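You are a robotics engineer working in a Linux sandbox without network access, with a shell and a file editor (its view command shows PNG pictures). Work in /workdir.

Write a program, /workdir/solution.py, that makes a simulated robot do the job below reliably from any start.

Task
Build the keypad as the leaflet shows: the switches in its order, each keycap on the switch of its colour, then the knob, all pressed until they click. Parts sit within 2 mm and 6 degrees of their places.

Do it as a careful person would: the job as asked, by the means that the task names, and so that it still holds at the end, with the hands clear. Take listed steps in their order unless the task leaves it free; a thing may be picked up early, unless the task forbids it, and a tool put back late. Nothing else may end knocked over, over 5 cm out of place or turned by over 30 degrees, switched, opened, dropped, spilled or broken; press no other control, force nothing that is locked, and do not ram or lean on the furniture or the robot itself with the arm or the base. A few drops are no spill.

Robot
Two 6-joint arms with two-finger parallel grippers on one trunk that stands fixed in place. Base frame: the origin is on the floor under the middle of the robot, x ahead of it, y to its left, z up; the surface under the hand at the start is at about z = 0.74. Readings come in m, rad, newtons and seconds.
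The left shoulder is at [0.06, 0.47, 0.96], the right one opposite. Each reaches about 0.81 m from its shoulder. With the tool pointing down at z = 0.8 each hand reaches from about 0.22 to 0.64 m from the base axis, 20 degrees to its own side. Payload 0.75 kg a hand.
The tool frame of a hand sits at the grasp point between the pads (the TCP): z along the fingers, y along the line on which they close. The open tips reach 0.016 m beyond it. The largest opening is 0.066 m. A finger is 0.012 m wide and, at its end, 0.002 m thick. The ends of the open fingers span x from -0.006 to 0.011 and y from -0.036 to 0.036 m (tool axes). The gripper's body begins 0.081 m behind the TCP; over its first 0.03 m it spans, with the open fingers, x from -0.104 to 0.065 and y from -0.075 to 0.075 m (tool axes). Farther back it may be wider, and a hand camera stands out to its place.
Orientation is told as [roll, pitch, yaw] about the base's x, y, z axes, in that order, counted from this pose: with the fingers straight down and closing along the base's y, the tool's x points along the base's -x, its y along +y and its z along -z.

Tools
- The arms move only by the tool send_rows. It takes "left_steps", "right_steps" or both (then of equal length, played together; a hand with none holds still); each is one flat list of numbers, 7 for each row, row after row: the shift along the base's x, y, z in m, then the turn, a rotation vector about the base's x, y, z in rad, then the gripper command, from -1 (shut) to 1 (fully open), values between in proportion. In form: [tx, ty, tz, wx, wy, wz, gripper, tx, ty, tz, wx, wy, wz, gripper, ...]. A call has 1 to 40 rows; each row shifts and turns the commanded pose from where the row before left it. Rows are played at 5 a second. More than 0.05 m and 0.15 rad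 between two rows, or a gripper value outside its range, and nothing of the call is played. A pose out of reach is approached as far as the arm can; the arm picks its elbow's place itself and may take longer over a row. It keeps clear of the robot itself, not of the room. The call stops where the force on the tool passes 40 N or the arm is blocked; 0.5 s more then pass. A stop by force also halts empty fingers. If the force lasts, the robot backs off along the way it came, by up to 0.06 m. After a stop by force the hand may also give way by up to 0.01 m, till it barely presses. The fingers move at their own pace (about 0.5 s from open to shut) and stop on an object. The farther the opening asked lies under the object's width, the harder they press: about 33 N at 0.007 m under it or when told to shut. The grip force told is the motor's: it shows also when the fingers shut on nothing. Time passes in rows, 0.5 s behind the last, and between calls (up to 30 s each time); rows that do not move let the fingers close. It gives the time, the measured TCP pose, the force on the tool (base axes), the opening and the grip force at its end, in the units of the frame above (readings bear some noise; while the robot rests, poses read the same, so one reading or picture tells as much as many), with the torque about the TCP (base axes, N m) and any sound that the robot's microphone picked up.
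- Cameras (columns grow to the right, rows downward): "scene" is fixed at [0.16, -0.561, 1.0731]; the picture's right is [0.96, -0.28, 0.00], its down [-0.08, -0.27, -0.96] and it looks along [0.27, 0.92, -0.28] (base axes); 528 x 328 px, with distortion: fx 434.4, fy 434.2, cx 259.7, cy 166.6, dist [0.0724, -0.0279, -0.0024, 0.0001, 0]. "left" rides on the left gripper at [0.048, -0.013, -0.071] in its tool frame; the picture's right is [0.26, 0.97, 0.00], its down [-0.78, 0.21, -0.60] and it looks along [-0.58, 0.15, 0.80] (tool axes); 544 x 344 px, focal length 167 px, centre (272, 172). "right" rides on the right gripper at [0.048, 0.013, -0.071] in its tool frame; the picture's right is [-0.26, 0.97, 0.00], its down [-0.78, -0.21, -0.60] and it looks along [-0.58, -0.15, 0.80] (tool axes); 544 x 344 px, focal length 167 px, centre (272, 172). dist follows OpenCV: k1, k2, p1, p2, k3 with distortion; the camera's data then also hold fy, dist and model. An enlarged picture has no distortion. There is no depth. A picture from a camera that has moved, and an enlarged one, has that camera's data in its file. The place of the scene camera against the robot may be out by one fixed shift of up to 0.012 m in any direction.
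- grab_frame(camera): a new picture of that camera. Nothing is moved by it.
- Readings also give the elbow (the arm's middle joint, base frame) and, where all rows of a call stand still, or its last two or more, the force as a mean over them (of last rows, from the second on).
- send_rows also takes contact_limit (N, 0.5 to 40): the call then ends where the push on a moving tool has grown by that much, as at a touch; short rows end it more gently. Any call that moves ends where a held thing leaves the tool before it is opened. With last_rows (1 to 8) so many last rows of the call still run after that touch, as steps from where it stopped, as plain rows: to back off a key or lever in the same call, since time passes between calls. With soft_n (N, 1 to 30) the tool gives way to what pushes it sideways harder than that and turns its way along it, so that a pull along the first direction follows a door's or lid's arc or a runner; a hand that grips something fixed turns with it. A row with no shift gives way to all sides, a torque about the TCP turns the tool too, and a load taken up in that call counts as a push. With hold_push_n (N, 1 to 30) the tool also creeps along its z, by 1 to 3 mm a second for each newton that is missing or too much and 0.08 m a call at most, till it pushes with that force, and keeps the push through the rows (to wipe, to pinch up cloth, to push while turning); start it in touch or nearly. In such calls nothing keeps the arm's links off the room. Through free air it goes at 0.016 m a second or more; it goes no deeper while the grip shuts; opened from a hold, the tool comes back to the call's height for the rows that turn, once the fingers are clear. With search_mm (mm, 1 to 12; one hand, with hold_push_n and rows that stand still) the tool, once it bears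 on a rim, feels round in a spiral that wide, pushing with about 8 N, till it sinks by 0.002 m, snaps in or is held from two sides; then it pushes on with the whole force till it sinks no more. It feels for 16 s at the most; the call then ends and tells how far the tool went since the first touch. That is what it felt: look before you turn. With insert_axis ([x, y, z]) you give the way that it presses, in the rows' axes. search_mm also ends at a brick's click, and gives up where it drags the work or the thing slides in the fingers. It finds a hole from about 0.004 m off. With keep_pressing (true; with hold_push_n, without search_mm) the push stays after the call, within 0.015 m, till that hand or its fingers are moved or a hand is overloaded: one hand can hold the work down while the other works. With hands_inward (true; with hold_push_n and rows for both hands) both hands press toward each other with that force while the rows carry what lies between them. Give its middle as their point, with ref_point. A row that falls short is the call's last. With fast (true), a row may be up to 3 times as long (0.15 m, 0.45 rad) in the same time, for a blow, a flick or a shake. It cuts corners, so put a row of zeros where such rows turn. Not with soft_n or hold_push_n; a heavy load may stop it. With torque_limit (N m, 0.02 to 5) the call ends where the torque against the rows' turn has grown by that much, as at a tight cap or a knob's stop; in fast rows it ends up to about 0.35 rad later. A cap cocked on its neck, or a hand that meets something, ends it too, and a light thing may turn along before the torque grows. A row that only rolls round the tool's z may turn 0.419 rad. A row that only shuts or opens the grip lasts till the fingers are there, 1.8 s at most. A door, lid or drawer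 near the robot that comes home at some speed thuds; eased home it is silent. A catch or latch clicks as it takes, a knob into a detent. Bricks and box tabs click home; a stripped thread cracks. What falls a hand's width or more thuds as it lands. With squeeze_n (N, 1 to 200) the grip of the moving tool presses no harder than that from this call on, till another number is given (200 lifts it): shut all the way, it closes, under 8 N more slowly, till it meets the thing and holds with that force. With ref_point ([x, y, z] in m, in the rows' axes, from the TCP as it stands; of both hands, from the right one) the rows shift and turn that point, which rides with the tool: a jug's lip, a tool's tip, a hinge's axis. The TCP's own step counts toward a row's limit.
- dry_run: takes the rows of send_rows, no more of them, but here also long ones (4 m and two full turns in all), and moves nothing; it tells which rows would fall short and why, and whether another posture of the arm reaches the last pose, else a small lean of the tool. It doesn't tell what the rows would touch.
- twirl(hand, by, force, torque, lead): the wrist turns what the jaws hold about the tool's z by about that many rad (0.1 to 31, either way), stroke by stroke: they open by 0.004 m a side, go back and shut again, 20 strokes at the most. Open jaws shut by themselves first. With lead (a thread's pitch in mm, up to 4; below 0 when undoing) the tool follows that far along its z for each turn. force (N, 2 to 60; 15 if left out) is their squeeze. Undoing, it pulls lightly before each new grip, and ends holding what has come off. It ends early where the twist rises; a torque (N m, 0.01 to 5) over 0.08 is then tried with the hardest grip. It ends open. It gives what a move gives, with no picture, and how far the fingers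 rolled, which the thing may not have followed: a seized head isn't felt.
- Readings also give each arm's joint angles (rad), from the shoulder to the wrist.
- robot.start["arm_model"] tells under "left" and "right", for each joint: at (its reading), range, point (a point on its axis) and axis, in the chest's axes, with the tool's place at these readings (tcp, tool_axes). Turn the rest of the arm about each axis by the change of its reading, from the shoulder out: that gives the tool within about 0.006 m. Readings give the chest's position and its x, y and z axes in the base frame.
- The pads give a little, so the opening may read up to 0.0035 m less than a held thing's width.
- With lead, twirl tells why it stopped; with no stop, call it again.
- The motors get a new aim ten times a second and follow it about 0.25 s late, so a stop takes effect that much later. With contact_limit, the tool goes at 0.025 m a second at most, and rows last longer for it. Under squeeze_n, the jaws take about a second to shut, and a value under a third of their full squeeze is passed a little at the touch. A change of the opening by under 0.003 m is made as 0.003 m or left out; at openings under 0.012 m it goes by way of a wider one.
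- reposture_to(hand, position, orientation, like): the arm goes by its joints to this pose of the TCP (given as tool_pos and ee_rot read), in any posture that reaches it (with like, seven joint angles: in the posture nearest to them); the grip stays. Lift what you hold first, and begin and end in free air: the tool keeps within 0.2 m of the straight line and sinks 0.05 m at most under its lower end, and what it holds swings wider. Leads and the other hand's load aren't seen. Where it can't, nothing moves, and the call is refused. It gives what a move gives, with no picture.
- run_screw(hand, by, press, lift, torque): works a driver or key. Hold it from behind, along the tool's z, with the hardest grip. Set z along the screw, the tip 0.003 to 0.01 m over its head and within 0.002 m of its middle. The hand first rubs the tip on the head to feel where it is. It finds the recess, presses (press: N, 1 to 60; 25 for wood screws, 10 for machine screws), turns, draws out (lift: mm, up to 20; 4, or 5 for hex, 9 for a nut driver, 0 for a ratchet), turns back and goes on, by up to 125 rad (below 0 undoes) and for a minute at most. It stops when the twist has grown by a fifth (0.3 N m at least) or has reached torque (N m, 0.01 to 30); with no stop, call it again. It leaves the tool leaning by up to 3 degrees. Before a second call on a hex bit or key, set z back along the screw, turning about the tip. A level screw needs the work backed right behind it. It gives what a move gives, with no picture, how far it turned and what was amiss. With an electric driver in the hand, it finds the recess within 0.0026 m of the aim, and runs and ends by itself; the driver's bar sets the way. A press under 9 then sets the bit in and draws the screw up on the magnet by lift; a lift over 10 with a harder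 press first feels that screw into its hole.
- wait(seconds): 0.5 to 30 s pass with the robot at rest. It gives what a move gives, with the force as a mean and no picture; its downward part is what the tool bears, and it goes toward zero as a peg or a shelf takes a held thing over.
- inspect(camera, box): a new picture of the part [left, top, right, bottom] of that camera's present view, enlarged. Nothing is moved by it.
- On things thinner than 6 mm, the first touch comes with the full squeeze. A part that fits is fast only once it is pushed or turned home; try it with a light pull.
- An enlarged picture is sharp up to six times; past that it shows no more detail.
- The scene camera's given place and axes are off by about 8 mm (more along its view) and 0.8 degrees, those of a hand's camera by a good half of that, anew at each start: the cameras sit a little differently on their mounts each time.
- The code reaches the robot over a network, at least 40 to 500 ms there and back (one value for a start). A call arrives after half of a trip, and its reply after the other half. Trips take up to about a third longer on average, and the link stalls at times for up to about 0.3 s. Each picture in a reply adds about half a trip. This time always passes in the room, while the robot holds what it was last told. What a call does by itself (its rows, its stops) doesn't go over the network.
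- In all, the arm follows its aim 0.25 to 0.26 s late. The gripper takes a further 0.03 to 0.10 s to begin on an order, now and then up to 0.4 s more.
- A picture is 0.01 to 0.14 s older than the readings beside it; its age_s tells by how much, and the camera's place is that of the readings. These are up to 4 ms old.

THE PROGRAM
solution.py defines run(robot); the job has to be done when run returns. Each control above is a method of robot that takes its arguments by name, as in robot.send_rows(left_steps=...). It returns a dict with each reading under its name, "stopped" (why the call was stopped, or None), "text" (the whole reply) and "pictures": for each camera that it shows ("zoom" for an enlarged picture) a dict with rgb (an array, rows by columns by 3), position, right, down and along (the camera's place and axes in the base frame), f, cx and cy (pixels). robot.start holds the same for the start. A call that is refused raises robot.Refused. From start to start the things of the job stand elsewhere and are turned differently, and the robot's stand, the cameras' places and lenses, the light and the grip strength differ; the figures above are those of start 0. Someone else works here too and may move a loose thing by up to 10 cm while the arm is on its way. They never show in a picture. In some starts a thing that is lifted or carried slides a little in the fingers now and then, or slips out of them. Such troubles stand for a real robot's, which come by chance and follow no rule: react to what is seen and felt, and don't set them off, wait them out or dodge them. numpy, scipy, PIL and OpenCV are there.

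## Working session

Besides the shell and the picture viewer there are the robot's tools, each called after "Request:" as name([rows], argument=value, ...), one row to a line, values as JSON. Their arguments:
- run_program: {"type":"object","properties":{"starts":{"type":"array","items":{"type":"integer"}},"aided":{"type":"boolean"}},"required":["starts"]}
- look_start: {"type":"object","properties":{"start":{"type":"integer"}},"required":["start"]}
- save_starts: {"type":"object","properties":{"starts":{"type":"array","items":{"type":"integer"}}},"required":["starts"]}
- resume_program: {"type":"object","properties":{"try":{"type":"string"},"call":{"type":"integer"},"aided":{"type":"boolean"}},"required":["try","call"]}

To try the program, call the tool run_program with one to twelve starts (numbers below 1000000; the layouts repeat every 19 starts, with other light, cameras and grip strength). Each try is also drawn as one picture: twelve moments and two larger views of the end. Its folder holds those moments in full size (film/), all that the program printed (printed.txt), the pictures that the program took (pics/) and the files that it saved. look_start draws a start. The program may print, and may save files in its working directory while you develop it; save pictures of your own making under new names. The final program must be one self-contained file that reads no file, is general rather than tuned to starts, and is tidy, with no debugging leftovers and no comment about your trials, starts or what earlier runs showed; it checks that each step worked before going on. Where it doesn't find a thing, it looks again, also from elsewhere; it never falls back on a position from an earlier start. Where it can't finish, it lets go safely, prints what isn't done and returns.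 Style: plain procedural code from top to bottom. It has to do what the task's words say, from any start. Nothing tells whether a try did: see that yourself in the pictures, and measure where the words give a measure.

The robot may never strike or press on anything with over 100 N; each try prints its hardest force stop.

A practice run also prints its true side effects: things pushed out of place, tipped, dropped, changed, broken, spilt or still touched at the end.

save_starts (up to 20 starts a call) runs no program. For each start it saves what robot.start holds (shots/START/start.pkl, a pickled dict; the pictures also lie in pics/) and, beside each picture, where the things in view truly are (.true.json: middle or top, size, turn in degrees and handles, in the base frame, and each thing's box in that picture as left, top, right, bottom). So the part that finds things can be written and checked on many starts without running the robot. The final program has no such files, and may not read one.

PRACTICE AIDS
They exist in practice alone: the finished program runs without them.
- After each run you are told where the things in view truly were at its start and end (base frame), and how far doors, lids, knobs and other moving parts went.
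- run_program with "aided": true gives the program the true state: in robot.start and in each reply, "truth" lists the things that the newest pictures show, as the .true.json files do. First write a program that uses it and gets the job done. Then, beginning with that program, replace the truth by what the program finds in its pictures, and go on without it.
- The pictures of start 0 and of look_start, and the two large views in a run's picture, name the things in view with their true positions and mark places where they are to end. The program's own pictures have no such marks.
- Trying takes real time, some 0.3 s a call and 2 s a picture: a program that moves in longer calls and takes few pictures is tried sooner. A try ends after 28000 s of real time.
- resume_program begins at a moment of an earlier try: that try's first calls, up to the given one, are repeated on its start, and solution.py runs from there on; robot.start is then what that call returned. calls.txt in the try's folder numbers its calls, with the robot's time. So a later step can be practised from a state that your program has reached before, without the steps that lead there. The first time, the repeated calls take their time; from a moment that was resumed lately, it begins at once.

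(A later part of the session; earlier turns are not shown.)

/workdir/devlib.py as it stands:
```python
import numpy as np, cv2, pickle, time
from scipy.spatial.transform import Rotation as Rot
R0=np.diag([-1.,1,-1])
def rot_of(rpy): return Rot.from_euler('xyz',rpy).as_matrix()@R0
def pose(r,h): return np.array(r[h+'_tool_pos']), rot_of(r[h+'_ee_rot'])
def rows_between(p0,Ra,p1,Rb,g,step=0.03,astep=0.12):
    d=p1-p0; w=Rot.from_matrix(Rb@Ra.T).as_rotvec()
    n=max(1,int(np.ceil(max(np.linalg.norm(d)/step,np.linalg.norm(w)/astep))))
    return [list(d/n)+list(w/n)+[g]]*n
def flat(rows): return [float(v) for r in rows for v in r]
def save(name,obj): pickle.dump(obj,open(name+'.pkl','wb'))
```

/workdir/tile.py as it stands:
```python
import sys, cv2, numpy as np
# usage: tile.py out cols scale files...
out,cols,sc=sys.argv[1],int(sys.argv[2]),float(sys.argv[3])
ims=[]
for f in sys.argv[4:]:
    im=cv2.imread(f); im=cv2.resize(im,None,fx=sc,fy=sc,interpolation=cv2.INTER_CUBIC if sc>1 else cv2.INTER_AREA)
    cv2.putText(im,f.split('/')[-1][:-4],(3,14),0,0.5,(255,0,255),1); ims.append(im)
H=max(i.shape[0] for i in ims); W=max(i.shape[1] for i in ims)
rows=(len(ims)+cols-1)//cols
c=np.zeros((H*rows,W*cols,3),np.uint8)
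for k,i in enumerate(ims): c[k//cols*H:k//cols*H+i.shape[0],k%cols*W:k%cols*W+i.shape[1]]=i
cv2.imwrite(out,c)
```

View /workdir/runs/004_start0/a_full.png

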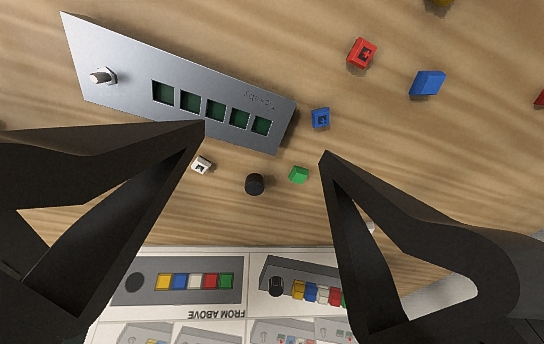

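```bash
cd /workdir; cat >> devlib.py <<'E'
np.set_printoptions(precision=4,suppress=True,linewidth=200)
class Dev:
    def __init__(s,robot,cmd=None):
        s.robot=robot; s.log=[]; s.r=robot.start; s.out=open('dev.txt','w')
        s.cmd=cmd or {h:list(pose(robot.start,h)) for h in('left','right')}
        s.g={'left':1,'right':1}
    def p(s,*a): print(*a,file=s.out,flush=True)
    def send(s,h,rows,tag='',**kw):
        r=s.robot.send_rows(**{h+'_steps':flat(rows)},**kw); cmd=s.cmd[h]
        for row in rows:
            cmd[0]=cmd[0]+np.array(row[:3]); cmd[1]=Rot.from_rotvec(row[3:6]).as_matrix()@cmd[1]
        s.g[h]=rows[-1][6]
        p,R=pose(r,h); s.r=r
        s.p(tag,'t',r['time'],'pos',p,'err',((p-cmd[0])*1000).round(1),np.degrees(Rot.from_matrix(R@cmd[1].T).as_rotvec()).round(2),'F',r[h+'_wrist_force'],'w',r[h+'_grip_width'],r[h+'_gripper_force'],r['stopped'],{k:v for k,v in r.items() if not k.startswith(('left','right','chest','t','pict','stop'))})
        s.log.append(dict(tag=tag,h=h,rows=rows,cmd=(cmd[0].copy(),cmd[1].copy()),r={k:v for k,v in r.items()}))
        return r
    def goto(s,h,p,R,g=None,tag='goto',**kw):
        return s.send(h,rows_between(s.cmd[h][0],s.cmd[h][1],np.array(p,float),R,s.g[h] if g is None else g),tag,**kw)
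    def z(s,cam,box,name):
        r=s.robot.inspect(camera=cam,box=[float(b) for b in box]); p=r['pictures']['zoom']
        cv2.imwrite(name+'.png',p['rgb'][:,:,::-1]); s.log.append(dict(tag=name,pic=p,cam=cam,r=s.r,truth=r.get('truth'))); return p
    def zc(s,cam,u,v,k,name):
        W,H=(528,328) if cam=='scene' else (544,344)
        return s.z(cam,[u-W/2/k,v-H/2/k,u+W/2/k,v+H/2/k],name)
    def zat(s,cam,P,k,name):
        c=s.robot.start['pictures'][cam] if cam=='scene' else s.robot.grab_frame(camera=cam)['pictures'][cam]
        d=np.array(P)-c['position']; u=c['cx']+c['f']*d@c['right']/(d@c['along']); v=c['cy']+c['f']*d@c['down']/(d@c['along'])
        return s.zc(cam,u,v,k,name)
    def done(s): save('log',s.log)
E
cat > solution.py <<'E'
import sys; sys.path.insert(0,'/workdir')
from devlib import *
def run(robot):
    d=Dev(robot); h='left'
    Y=np.radians(86)
    d.goto(h,[0.398,0.145,0.84],rot_of([0,0,Y]))
    d.zc(h,272,130,1.5,'c0')
    d.goto(h,[0.398,0.145,0.79],rot_of([0,0,Y]))
    d.z(h,[0,0,544,344],'c1'); d.zc(h,272,110,2,'c1b'); d.zc(h,265,140,6,'c1c'); d.zc(h,265,85,6,'c1d')
    d.zat('scene',pose(d.r,h)[0],6,'s_open')
    for g in (0,-0.5,-1):
        d.send(h,[[0,0,0,0,0,0,g]],'grip')
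        d.zc(h,272,150,2,f'g{g}'); d.zc(h,270,140,6,f'g{g}z')
    d.zat('scene',pose(d.r,h)[0],6,'s_shut')
    d.goto(h,[0.398,0.145,0.81],rot_of([0,0,0]),1)
    d.zat('scene',pose(d.r,h)[0],6,'s_open2')
    d.goto(h,[0.333,0.227,0.80],rot_of([0,0,np.radians(-5)]),1)
    d.zat(h,[0.333,0.227,0.748],6,'sw1')
    d.goto(h,[0.335,0.294,0.80],rot_of([0,0,np.radians(16)]),1)
    d.zat(h,[0.335,0.294,0.748],6,'cap1')
    d.done()
E
```

```text
(no output)
```

Request:
run_program(starts=[0])

```text
start 0: the program ran to its end; ended at 16 s after 26 calls; force stops 0; side effects: none; picture: runs/005_start0/film.png
truly, at the start (base frame, m): keypad case middle [0.396, 0.113, 0.756], turned -94.0 degrees; green key switch middle [0.438, 0.294, 0.748], turned -66.0 degrees; green keycap middle [0.453, 0.225, 0.746], turned -94.0 degrees; red key switch middle [0.333, 0.227, 0.748], turned 85.0 degrees; red keycap middle [0.308, 0.415, 0.746], turned -62.0 degrees; white key switch middle [0.465, 0.118, 0.748], turned 155.0 degrees; white keycap middle [0.523, 0.367, 0.746], turned -74.0 degrees; blue key switch middle [0.385, 0.219, 0.748], turned 118.0 degrees; blue keycap middle [0.335, 0.294, 0.746], turned 16.0 degrees; yellow key switch middle [0.469, -0.069, 0.748], turned -143.0 degrees; yellow keycap middle [0.285, 0.26, 0.746], turned 0.0 degrees; keypad knob middle [0.476, 0.178, 0.748], turned 121.0 degrees; keypad leaflet middle [0.711, 0.221, 0.873], turned -78.0 degrees
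truly, at the end (base frame, m): keypad case middle [0.396, 0.113, 0.756], turned -94.0 degrees; green key switch middle [0.438, 0.294, 0.748], turned -66.0 degrees; green keycap middle [0.453, 0.225, 0.746], turned -94.0 degrees; red key switch middle [0.333, 0.227, 0.748], turned 85.0 degrees; red keycap middle [0.308, 0.415, 0.746], turned -62.0 degrees; white key switch middle [0.465, 0.118, 0.748], turned 155.0 degrees; white keycap middle [0.523, 0.367, 0.746], turned -74.0 degrees; blue key switch middle [0.385, 0.219, 0.748], turned 118.0 degrees; blue keycap middle [0.335, 0.294, 0.746], turned 16.0 degrees; yellow key switch middle [0.469, -0.069, 0.748], turned -143.0 degrees; yellow keycap middle [0.285, 0.26, 0.746], turned 0.0 degrees; keypad knob middle [0.476, 0.178, 0.748], turned 121.0 degrees; keypad leaflet middle [0.711, 0.221, 0.873], turned -78.0 degrees
```

```bash
cd /workdir; R=$(ls -d runs/* | tail -1); cat $R/dev.txt; python3 tile.py tmp/a.png 3 1 $R/{c0,c1,c1b,c1c,c1d,g0,g0z,g-0.5,g-0.5z,g-1,g-1z,s_open,s_shut,s_open2,sw1}.png
```

```text
goto t 3.2 pos [0.394  0.1514 0.8401] err [-4.   6.4  0.1] [ 2.18  0.76 -0.1 ] F [-4.2, 4.6, 1.4] w 0.066 0.1 None {}
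goto t 4.3 pos [0.3991 0.1458 0.7955] err [1.1 0.8 5.5] [1.51 0.18 0.  ] F [0.9, -0.7, 1.4] w 0.066 0.0 None {}
grip t 6.2 pos [0.3991 0.1461 0.7938] err [1.1 1.1 3.8] [1.73 0.17 0.01] F [0.8, 0.5, 2.1] w 0.033 0.1 None {}
grip t 7.4 pos [0.3987 0.1458 0.7936] err [0.7 0.8 3.6] [1.63 0.29 0.12] F [-0.5, 0.4, 1.9] w 0.0171 0.1 None {}
grip t 8.7 pos [0.398  0.1474 0.7919] err [0.  2.4 1.9] [1.8  0.28 0.12] F [-1.0, 1.6, 1.3] w 0.0 25.9 None {}
goto t 12.3 pos [0.3954 0.1468 0.8013] err [-2.6  1.8 -8.7] [0.92 0.12 0.11] F [4.9, -4.4, -3.3] w 0.0657 0.0 None {}
goto t 13.8 pos [0.3317 0.2264 0.7968] err [-1.3 -0.6 -3.2] [0.82 0.22 0.19] F [3.2, -3.6, -2.6] w 0.0657 0.0 None {}
goto t 15.5 pos [0.3326 0.2922 0.799 ] err [-2.4 -1.8 -1. ] [ 0.6  -0.01 -0.93] F [3.8, -2.9, -3.1] w 0.0657 0.0 None {}
```

View /workdir/tmp/a.png

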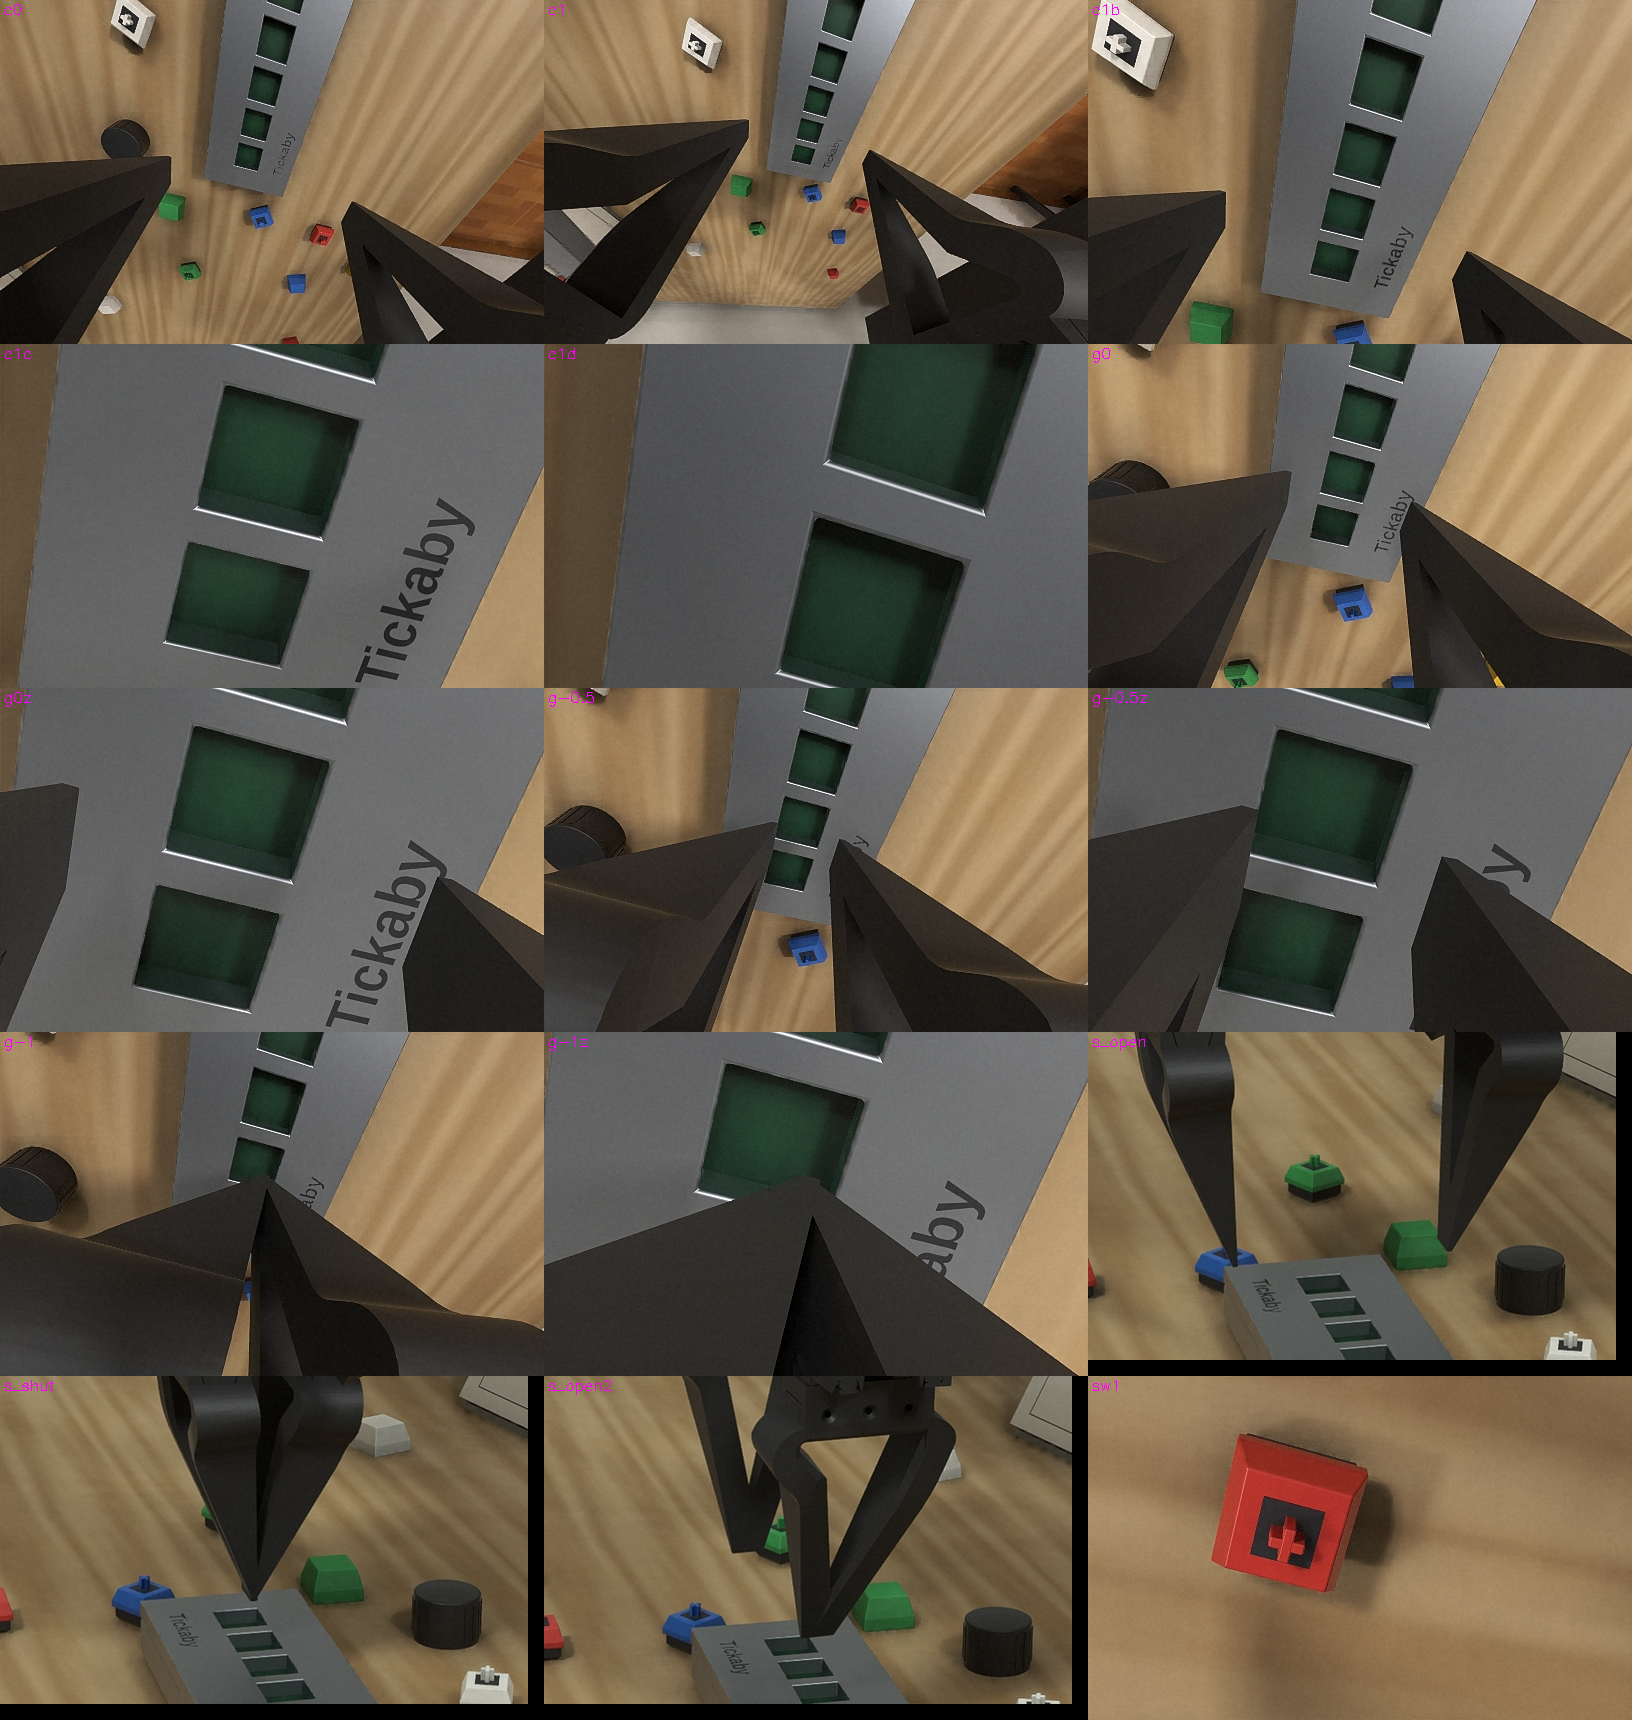

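```bash
cd /workdir; R=runs/005_start0; python3 - <<'E'
import cv2,numpy as np
R='runs/005_start0/'
def cr(f,x,y,w,h,k,g=1): 
    im=cv2.imread(f)[y:y+h,x:x+w]; im=(255*(im/255.)**g).astype(np.uint8); return cv2.resize(im,None,fx=k,fy=k,interpolation=cv2.INTER_CUBIC)
a=cr(R+'c1d.png',215,120,225,224,3,0.7); b=cr(R+'sw1.png',90,25,225,224,3); c=cr(R+'cap1.png',90,25,225,224,3) ; d=cr('runs/003_start0/z_ysw.png',200,105,135,134,5,.7); e=cr('runs/003_start0/z_case.png',240,170,135,134,5,.7); f=cr('runs/003_start0/z_case.png',320,55,135,134,5,.6)
o=np.vstack([np.hstack([a,b])[:672],np.hstack([d,e])[:670]])
cv2.imwrite('tmp/a.png',o)
E
```

```text
(no output)
```

View /workdir/tmp/a.png

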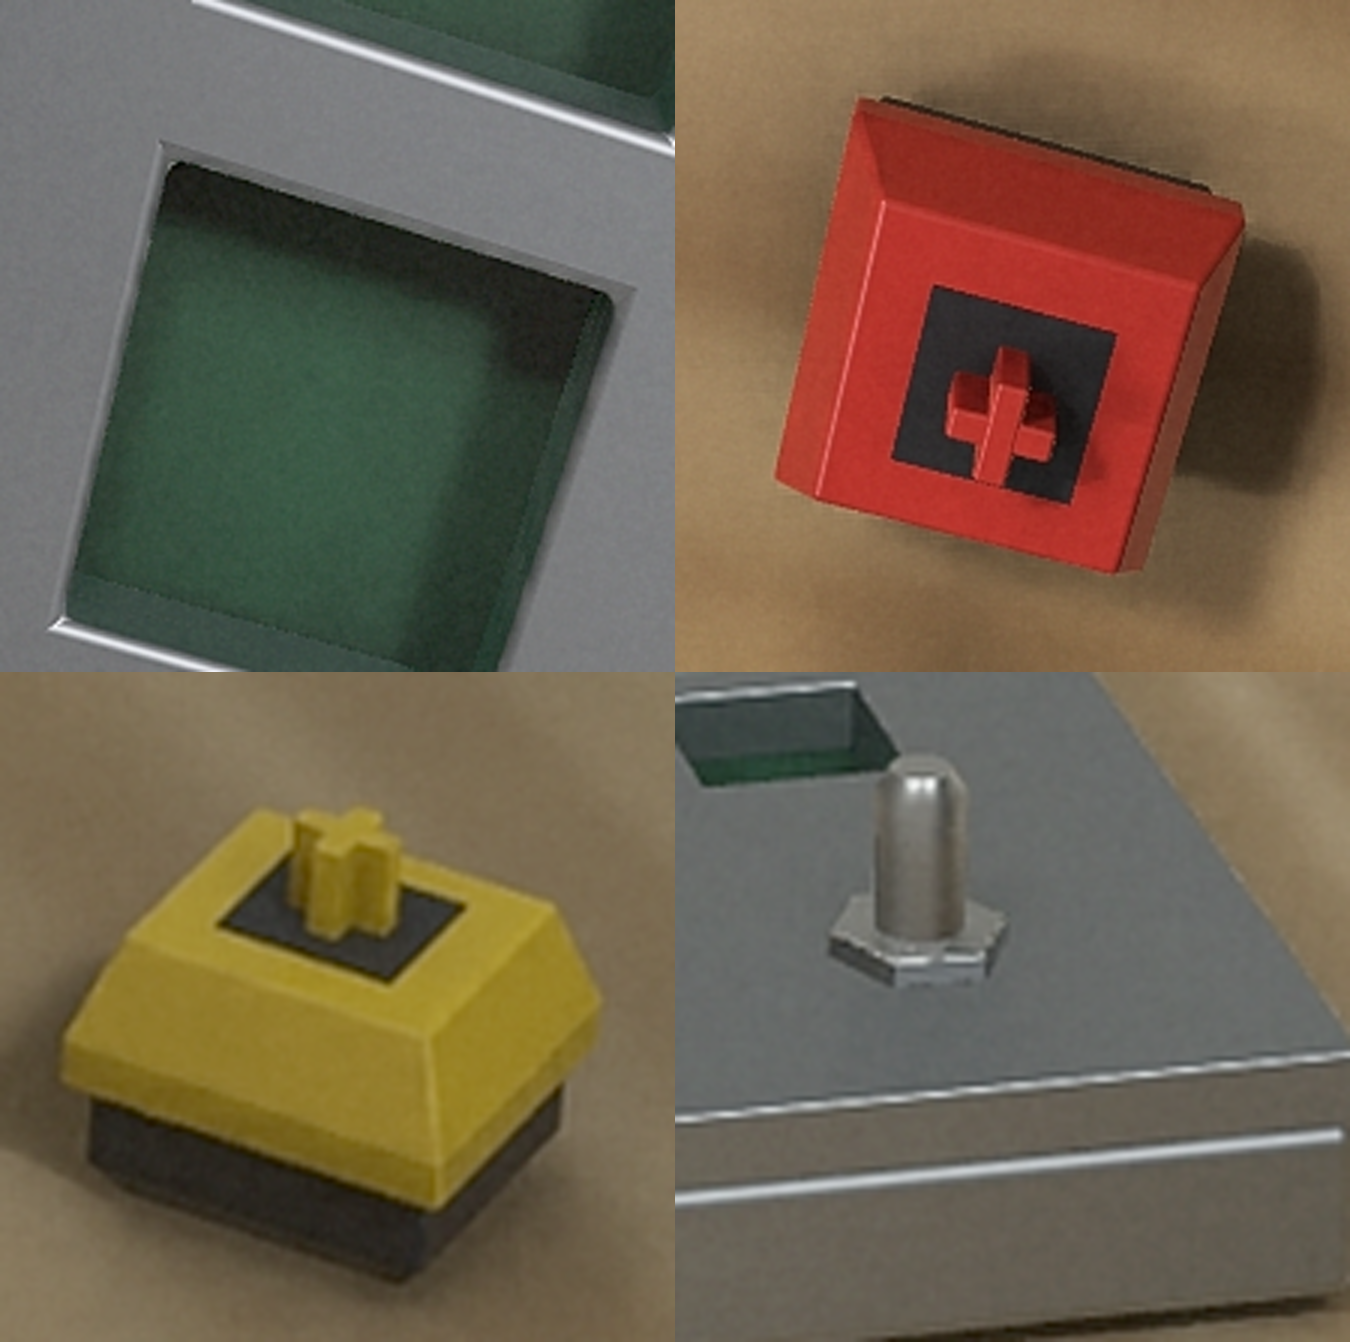

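```bash
cd /workdir; cat > solution.py <<'E'
import sys; sys.path.insert(0,'/workdir')
from devlib import *
def run(robot):
    d=Dev(robot); h='left'
    T={t['name']:t for t in robot.start['truth']}
    n=[0]
    def shoot(names):
        c=robot.grab_frame(camera=h)['pictures'][h]
        for nm in names:
            q=np.array(T[nm]['centre'])-c['position']; z=q@c['along']
            u=c['cx']+c['f']*(q@c['right'])/z; v=c['cy']+c['f']*(q@c['down'])/z
            if not(30<u<514 and 15<v<200): continue
            k=5 if 'case' not in nm else min(5,344/(0.2*c['f']/z))
            d.zc(h,u,v,max(k,1),f'v{n[0]:03d}_'+nm.replace(' ','_')); n[0]+=1
    C=['keypad case']
    for p,yaw in [([0.398,0.16,0.86],86),([0.398,0.17,0.83],86),([0.398,0.16,0.86],45),([0.42,0.12,0.84],0),([0.40,0.12,0.80],0),([0.39,0.12,0.80],0),([0.40,0.08,0.86],-45),([0.398,0.06,0.85],-94),([0.398,0.06,0.82],-94),([0.398,0.09,0.80],-94)]:
        d.goto(h,p,rot_of([0,0,np.radians(yaw)])); d.send(h,[[0,0,0,0,0,0,1]]*2)
        shoot(C+['white key switch','keypad knob','green keycap','blue key switch'])
        if yaw==-94: d.zat(h,[0.392,0.058,0.76],6,f'shaft{n[0]}')
    d.goto(h,[0.35,0.2,0.82],rot_of([0,0,0]))
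    for p,rpy in [([0.333,0.227,0.79],[0,0,-5]),([0.33,0.26,0.785],[0,0,-5]),([0.335,0.294,0.785],[0,0,16]),([0.33,0.29,0.80],[0,-25,16]),([0.33,0.25,0.80],[0,-30,-20]),([0.45,0.22,0.80],[0,-25,0]),([0.47,0.18,0.79],[0,0,0])]:
        d.goto(h,p,rot_of(np.radians(rpy))); d.send(h,[[0,0,0,0,0,0,1]]*2)
        shoot(['red key switch','blue keycap','yellow keycap'] if p[0]<0.4 else ['keypad knob','green keycap','white key switch'])
    d.done()
E
```

```text
(no output)
```

Request:
run_program(starts=[0], aided=true)

```text
start 0: the program crashed; ended at 4 s after 4 calls; force stops 0; side effects: none; picture: runs/006_start0/film.png
truly, at the start (base frame, m): keypad case middle [0.396, 0.113, 0.756], turned -94.0 degrees; green key switch middle [0.438, 0.294, 0.748], turned -66.0 degrees; green keycap middle [0.453, 0.225, 0.746], turned -94.0 degrees; red key switch middle [0.333, 0.227, 0.748], turned 85.0 degrees; red keycap middle [0.308, 0.415, 0.746], turned -62.0 degrees; white key switch middle [0.465, 0.118, 0.748], turned 155.0 degrees; white keycap middle [0.523, 0.367, 0.746], turned -74.0 degrees; blue key switch middle [0.385, 0.219, 0.748], turned 118.0 degrees; blue keycap middle [0.335, 0.294, 0.746], turned 16.0 degrees; yellow key switch middle [0.469, -0.069, 0.748], turned -143.0 degrees; yellow keycap middle [0.285, 0.26, 0.746], turned 0.0 degrees; keypad knob middle [0.476, 0.178, 0.748], turned 121.0 degrees; keypad leaflet middle [0.711, 0.221, 0.873], turned -78.0 degrees
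truly, at the end (base frame, m): keypad case middle [0.396, 0.113, 0.756], turned -94.0 degrees; green key switch middle [0.438, 0.294, 0.748], turned -66.0 degrees; green keycap middle [0.453, 0.225, 0.746], turned -94.0 degrees; red key switch middle [0.333, 0.227, 0.748], turned 85.0 degrees; red keycap middle [0.308, 0.415, 0.746], turned -62.0 degrees; white key switch middle [0.465, 0.118, 0.748], turned 155.0 degrees; white keycap middle [0.523, 0.367, 0.746], turned -74.0 degrees; blue key switch middle [0.385, 0.219, 0.748], turned 118.0 degrees; blue keycap middle [0.335, 0.294, 0.746], turned 16.0 degrees; yellow key switch middle [0.469, -0.069, 0.748], turned -143.0 degrees; yellow keycap middle [0.285, 0.26, 0.746], turned 0.0 degrees; keypad knob middle [0.476, 0.178, 0.748], turned 121.0 degrees; keypad leaflet middle [0.711, 0.221, 0.873], turned -78.0 degrees
Traceback (most recent call last):
  File "solution.py", line 18, in run
    shoot(C+['white key switch','keypad knob','green keycap','blue key switch'])
    ~~~~~^^^^^^^^^^^^^^^^^^^^^^^^^^^^^^^^^^^^^^^^^^^^^^^^^^^^^^^^^^^^^^^^^^^^^^^
  File "solution.py", line 14, in shoot
    d.zc(h,u,v,max(k,1),f'v{n[0]:03d}_'+nm.replace(' ','_')); n[0]+=1
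    ~~~~^^^^^^^^^^^^^^^^^^^^^^^^^^^^^^^^^^^^^^^^^^^^^^^^^^^^
  File "/workdir/devlib.py", line 35, in zc
    return s.z(cam,[u-W/2/k,v-H/2/k,u+W/2/k,v+H/2/k],name)
           ~~~^^^^^^^^^^^^^^^^^^^^^^^^^^^^^^^^^^^^^^^^^^^^
  File "/workdir/devlib.py", line 31, in z
    r=s.robot.inspect(camera=cam,box=[float(b) for b in box]); p=r['pictures']['zoom']
Refused: -84.79767588612124 is not a number from 0 to 344
```

```bash
cd /workdir; R=$(ls -d runs/* | tail -1); echo $R; python3 tile.py tmp/a.png 7 0.42 $R/v*.png $R/shaft*.png
```

```text
runs/006_start0[ WARN:0@0.008] global loadsave.cpp:275 findDecoder imread_('runs/006_start0/v*.png'): can't open/read file: check file path/integrity
Traceback (most recent call last):
  File "/workdir/tile.py", line 6, in <module>
    im=cv2.imread(f); im=cv2.resize(im,None,fx=sc,fy=sc,interpolation=cv2.INTER_CUBIC if sc>1 else cv2.INTER_AREA)
                         ~~~~~~~~~~^^^^^^^^^^^^^^^^^^^^^^^^^^^^^^^^^^^^^^^^^^^^^^^^^^^^^^^^^^^^^^^^^^^^^^^^^^^^^^^
cv2.error: OpenCV(4.12.0) /io/opencv/modules/imgproc/src/resize.cpp:4208: error: (-215:Assertion failed) !ssize.empty() in function 'resize'
```

View /workdir/tmp/a.png

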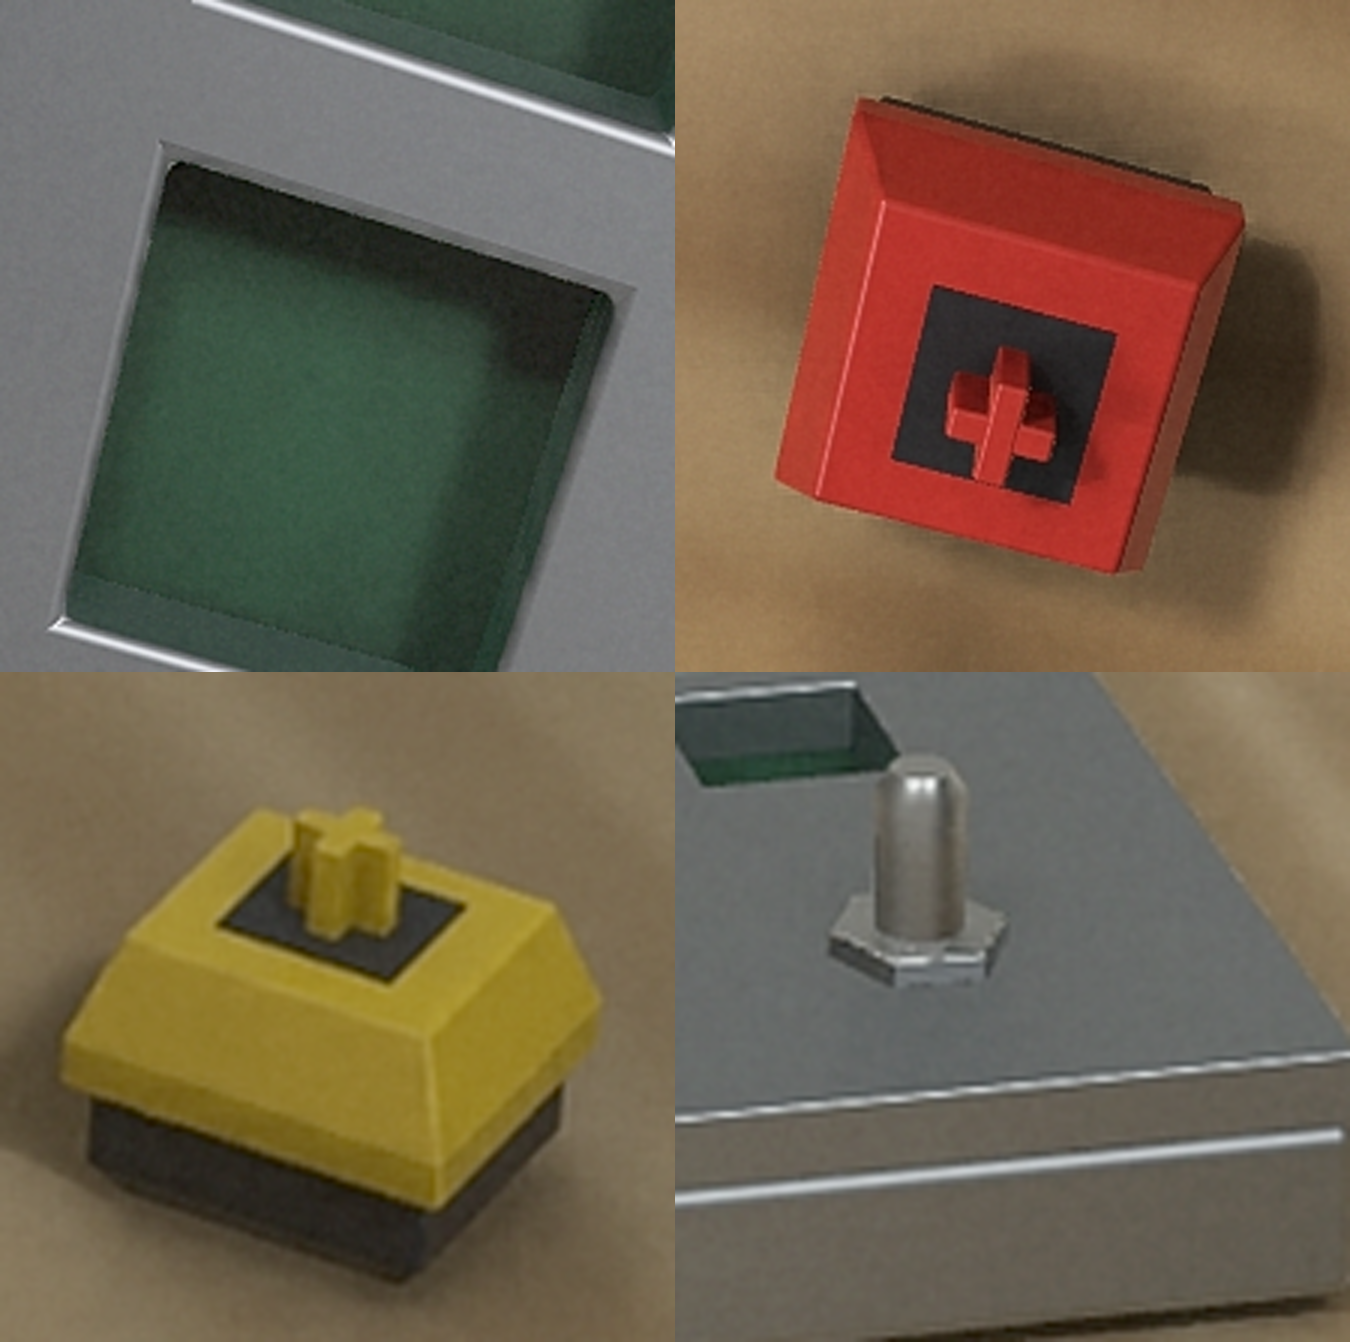

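```bash
cd /workdir; python3 - <<'E'
s=open('devlib.py').read()
s=s.replace("        return s.z(cam,[u-W/2/k","        u=np.clip(u,W/2/k+1e-6,W-W/2/k-1e-6); v=np.clip(v,H/2/k+1e-6,H-H/2/k-1e-6)\n        return s.z(cam,[u-W/2/k")
open('devlib.py','w').write(s)
E
sed -i 's/max(k,1)/max(k,1.01)/' solution.py
```

```text
(no output)
```

Request:
run_program(starts=[0], aided=true)

```text
start 0: the program ran to its end; ended at 55 s after 118 calls; force stops 0; side effects: none; picture: runs/007_start0/film.png
truly, at the start (base frame, m): keypad case middle [0.396, 0.113, 0.756], turned -94.0 degrees; green key switch middle [0.438, 0.294, 0.748], turned -66.0 degrees; green keycap middle [0.453, 0.225, 0.746], turned -94.0 degrees; red key switch middle [0.333, 0.227, 0.748], turned 85.0 degrees; red keycap middle [0.308, 0.415, 0.746], turned -62.0 degrees; white key switch middle [0.465, 0.118, 0.748], turned 155.0 degrees; white keycap middle [0.523, 0.367, 0.746], turned -74.0 degrees; blue key switch middle [0.385, 0.219, 0.748], turned 118.0 degrees; blue keycap middle [0.335, 0.294, 0.746], turned 16.0 degrees; yellow key switch middle [0.469, -0.069, 0.748], turned -143.0 degrees; yellow keycap middle [0.285, 0.26, 0.746], turned 0.0 degrees; keypad knob middle [0.476, 0.178, 0.748], turned 121.0 degrees; keypad leaflet middle [0.711, 0.221, 0.873], turned -78.0 degrees
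truly, at the end (base frame, m): keypad case middle [0.396, 0.113, 0.756], turned -94.0 degrees; green key switch middle [0.438, 0.294, 0.748], turned -66.0 degrees; green keycap middle [0.453, 0.225, 0.746], turned -94.0 degrees; red key switch middle [0.333, 0.227, 0.748], turned 85.0 degrees; red keycap middle [0.308, 0.415, 0.746], turned -62.0 degrees; white key switch middle [0.465, 0.118, 0.748], turned 155.0 degrees; white keycap middle [0.523, 0.367, 0.746], turned -74.0 degrees; blue key switch middle [0.385, 0.219, 0.748], turned 118.0 degrees; blue keycap middle [0.335, 0.294, 0.746], turned 16.0 degrees; yellow key switch middle [0.469, -0.069, 0.748], turned -143.0 degrees; yellow keycap middle [0.285, 0.26, 0.746], turned 0.0 degrees; keypad knob middle [0.476, 0.178, 0.748], turned 121.0 degrees; keypad leaflet middle [0.711, 0.221, 0.873], turned -78.0 degrees
```

```bash
cd /workdir; R=$(ls -d runs/* | tail -1); echo $R; rm tmp/a.png; python3 tile.py tmp/a.png 7 0.42 $R/v*.png $R/shaft*.png
```

```text
runs/007_start0
```

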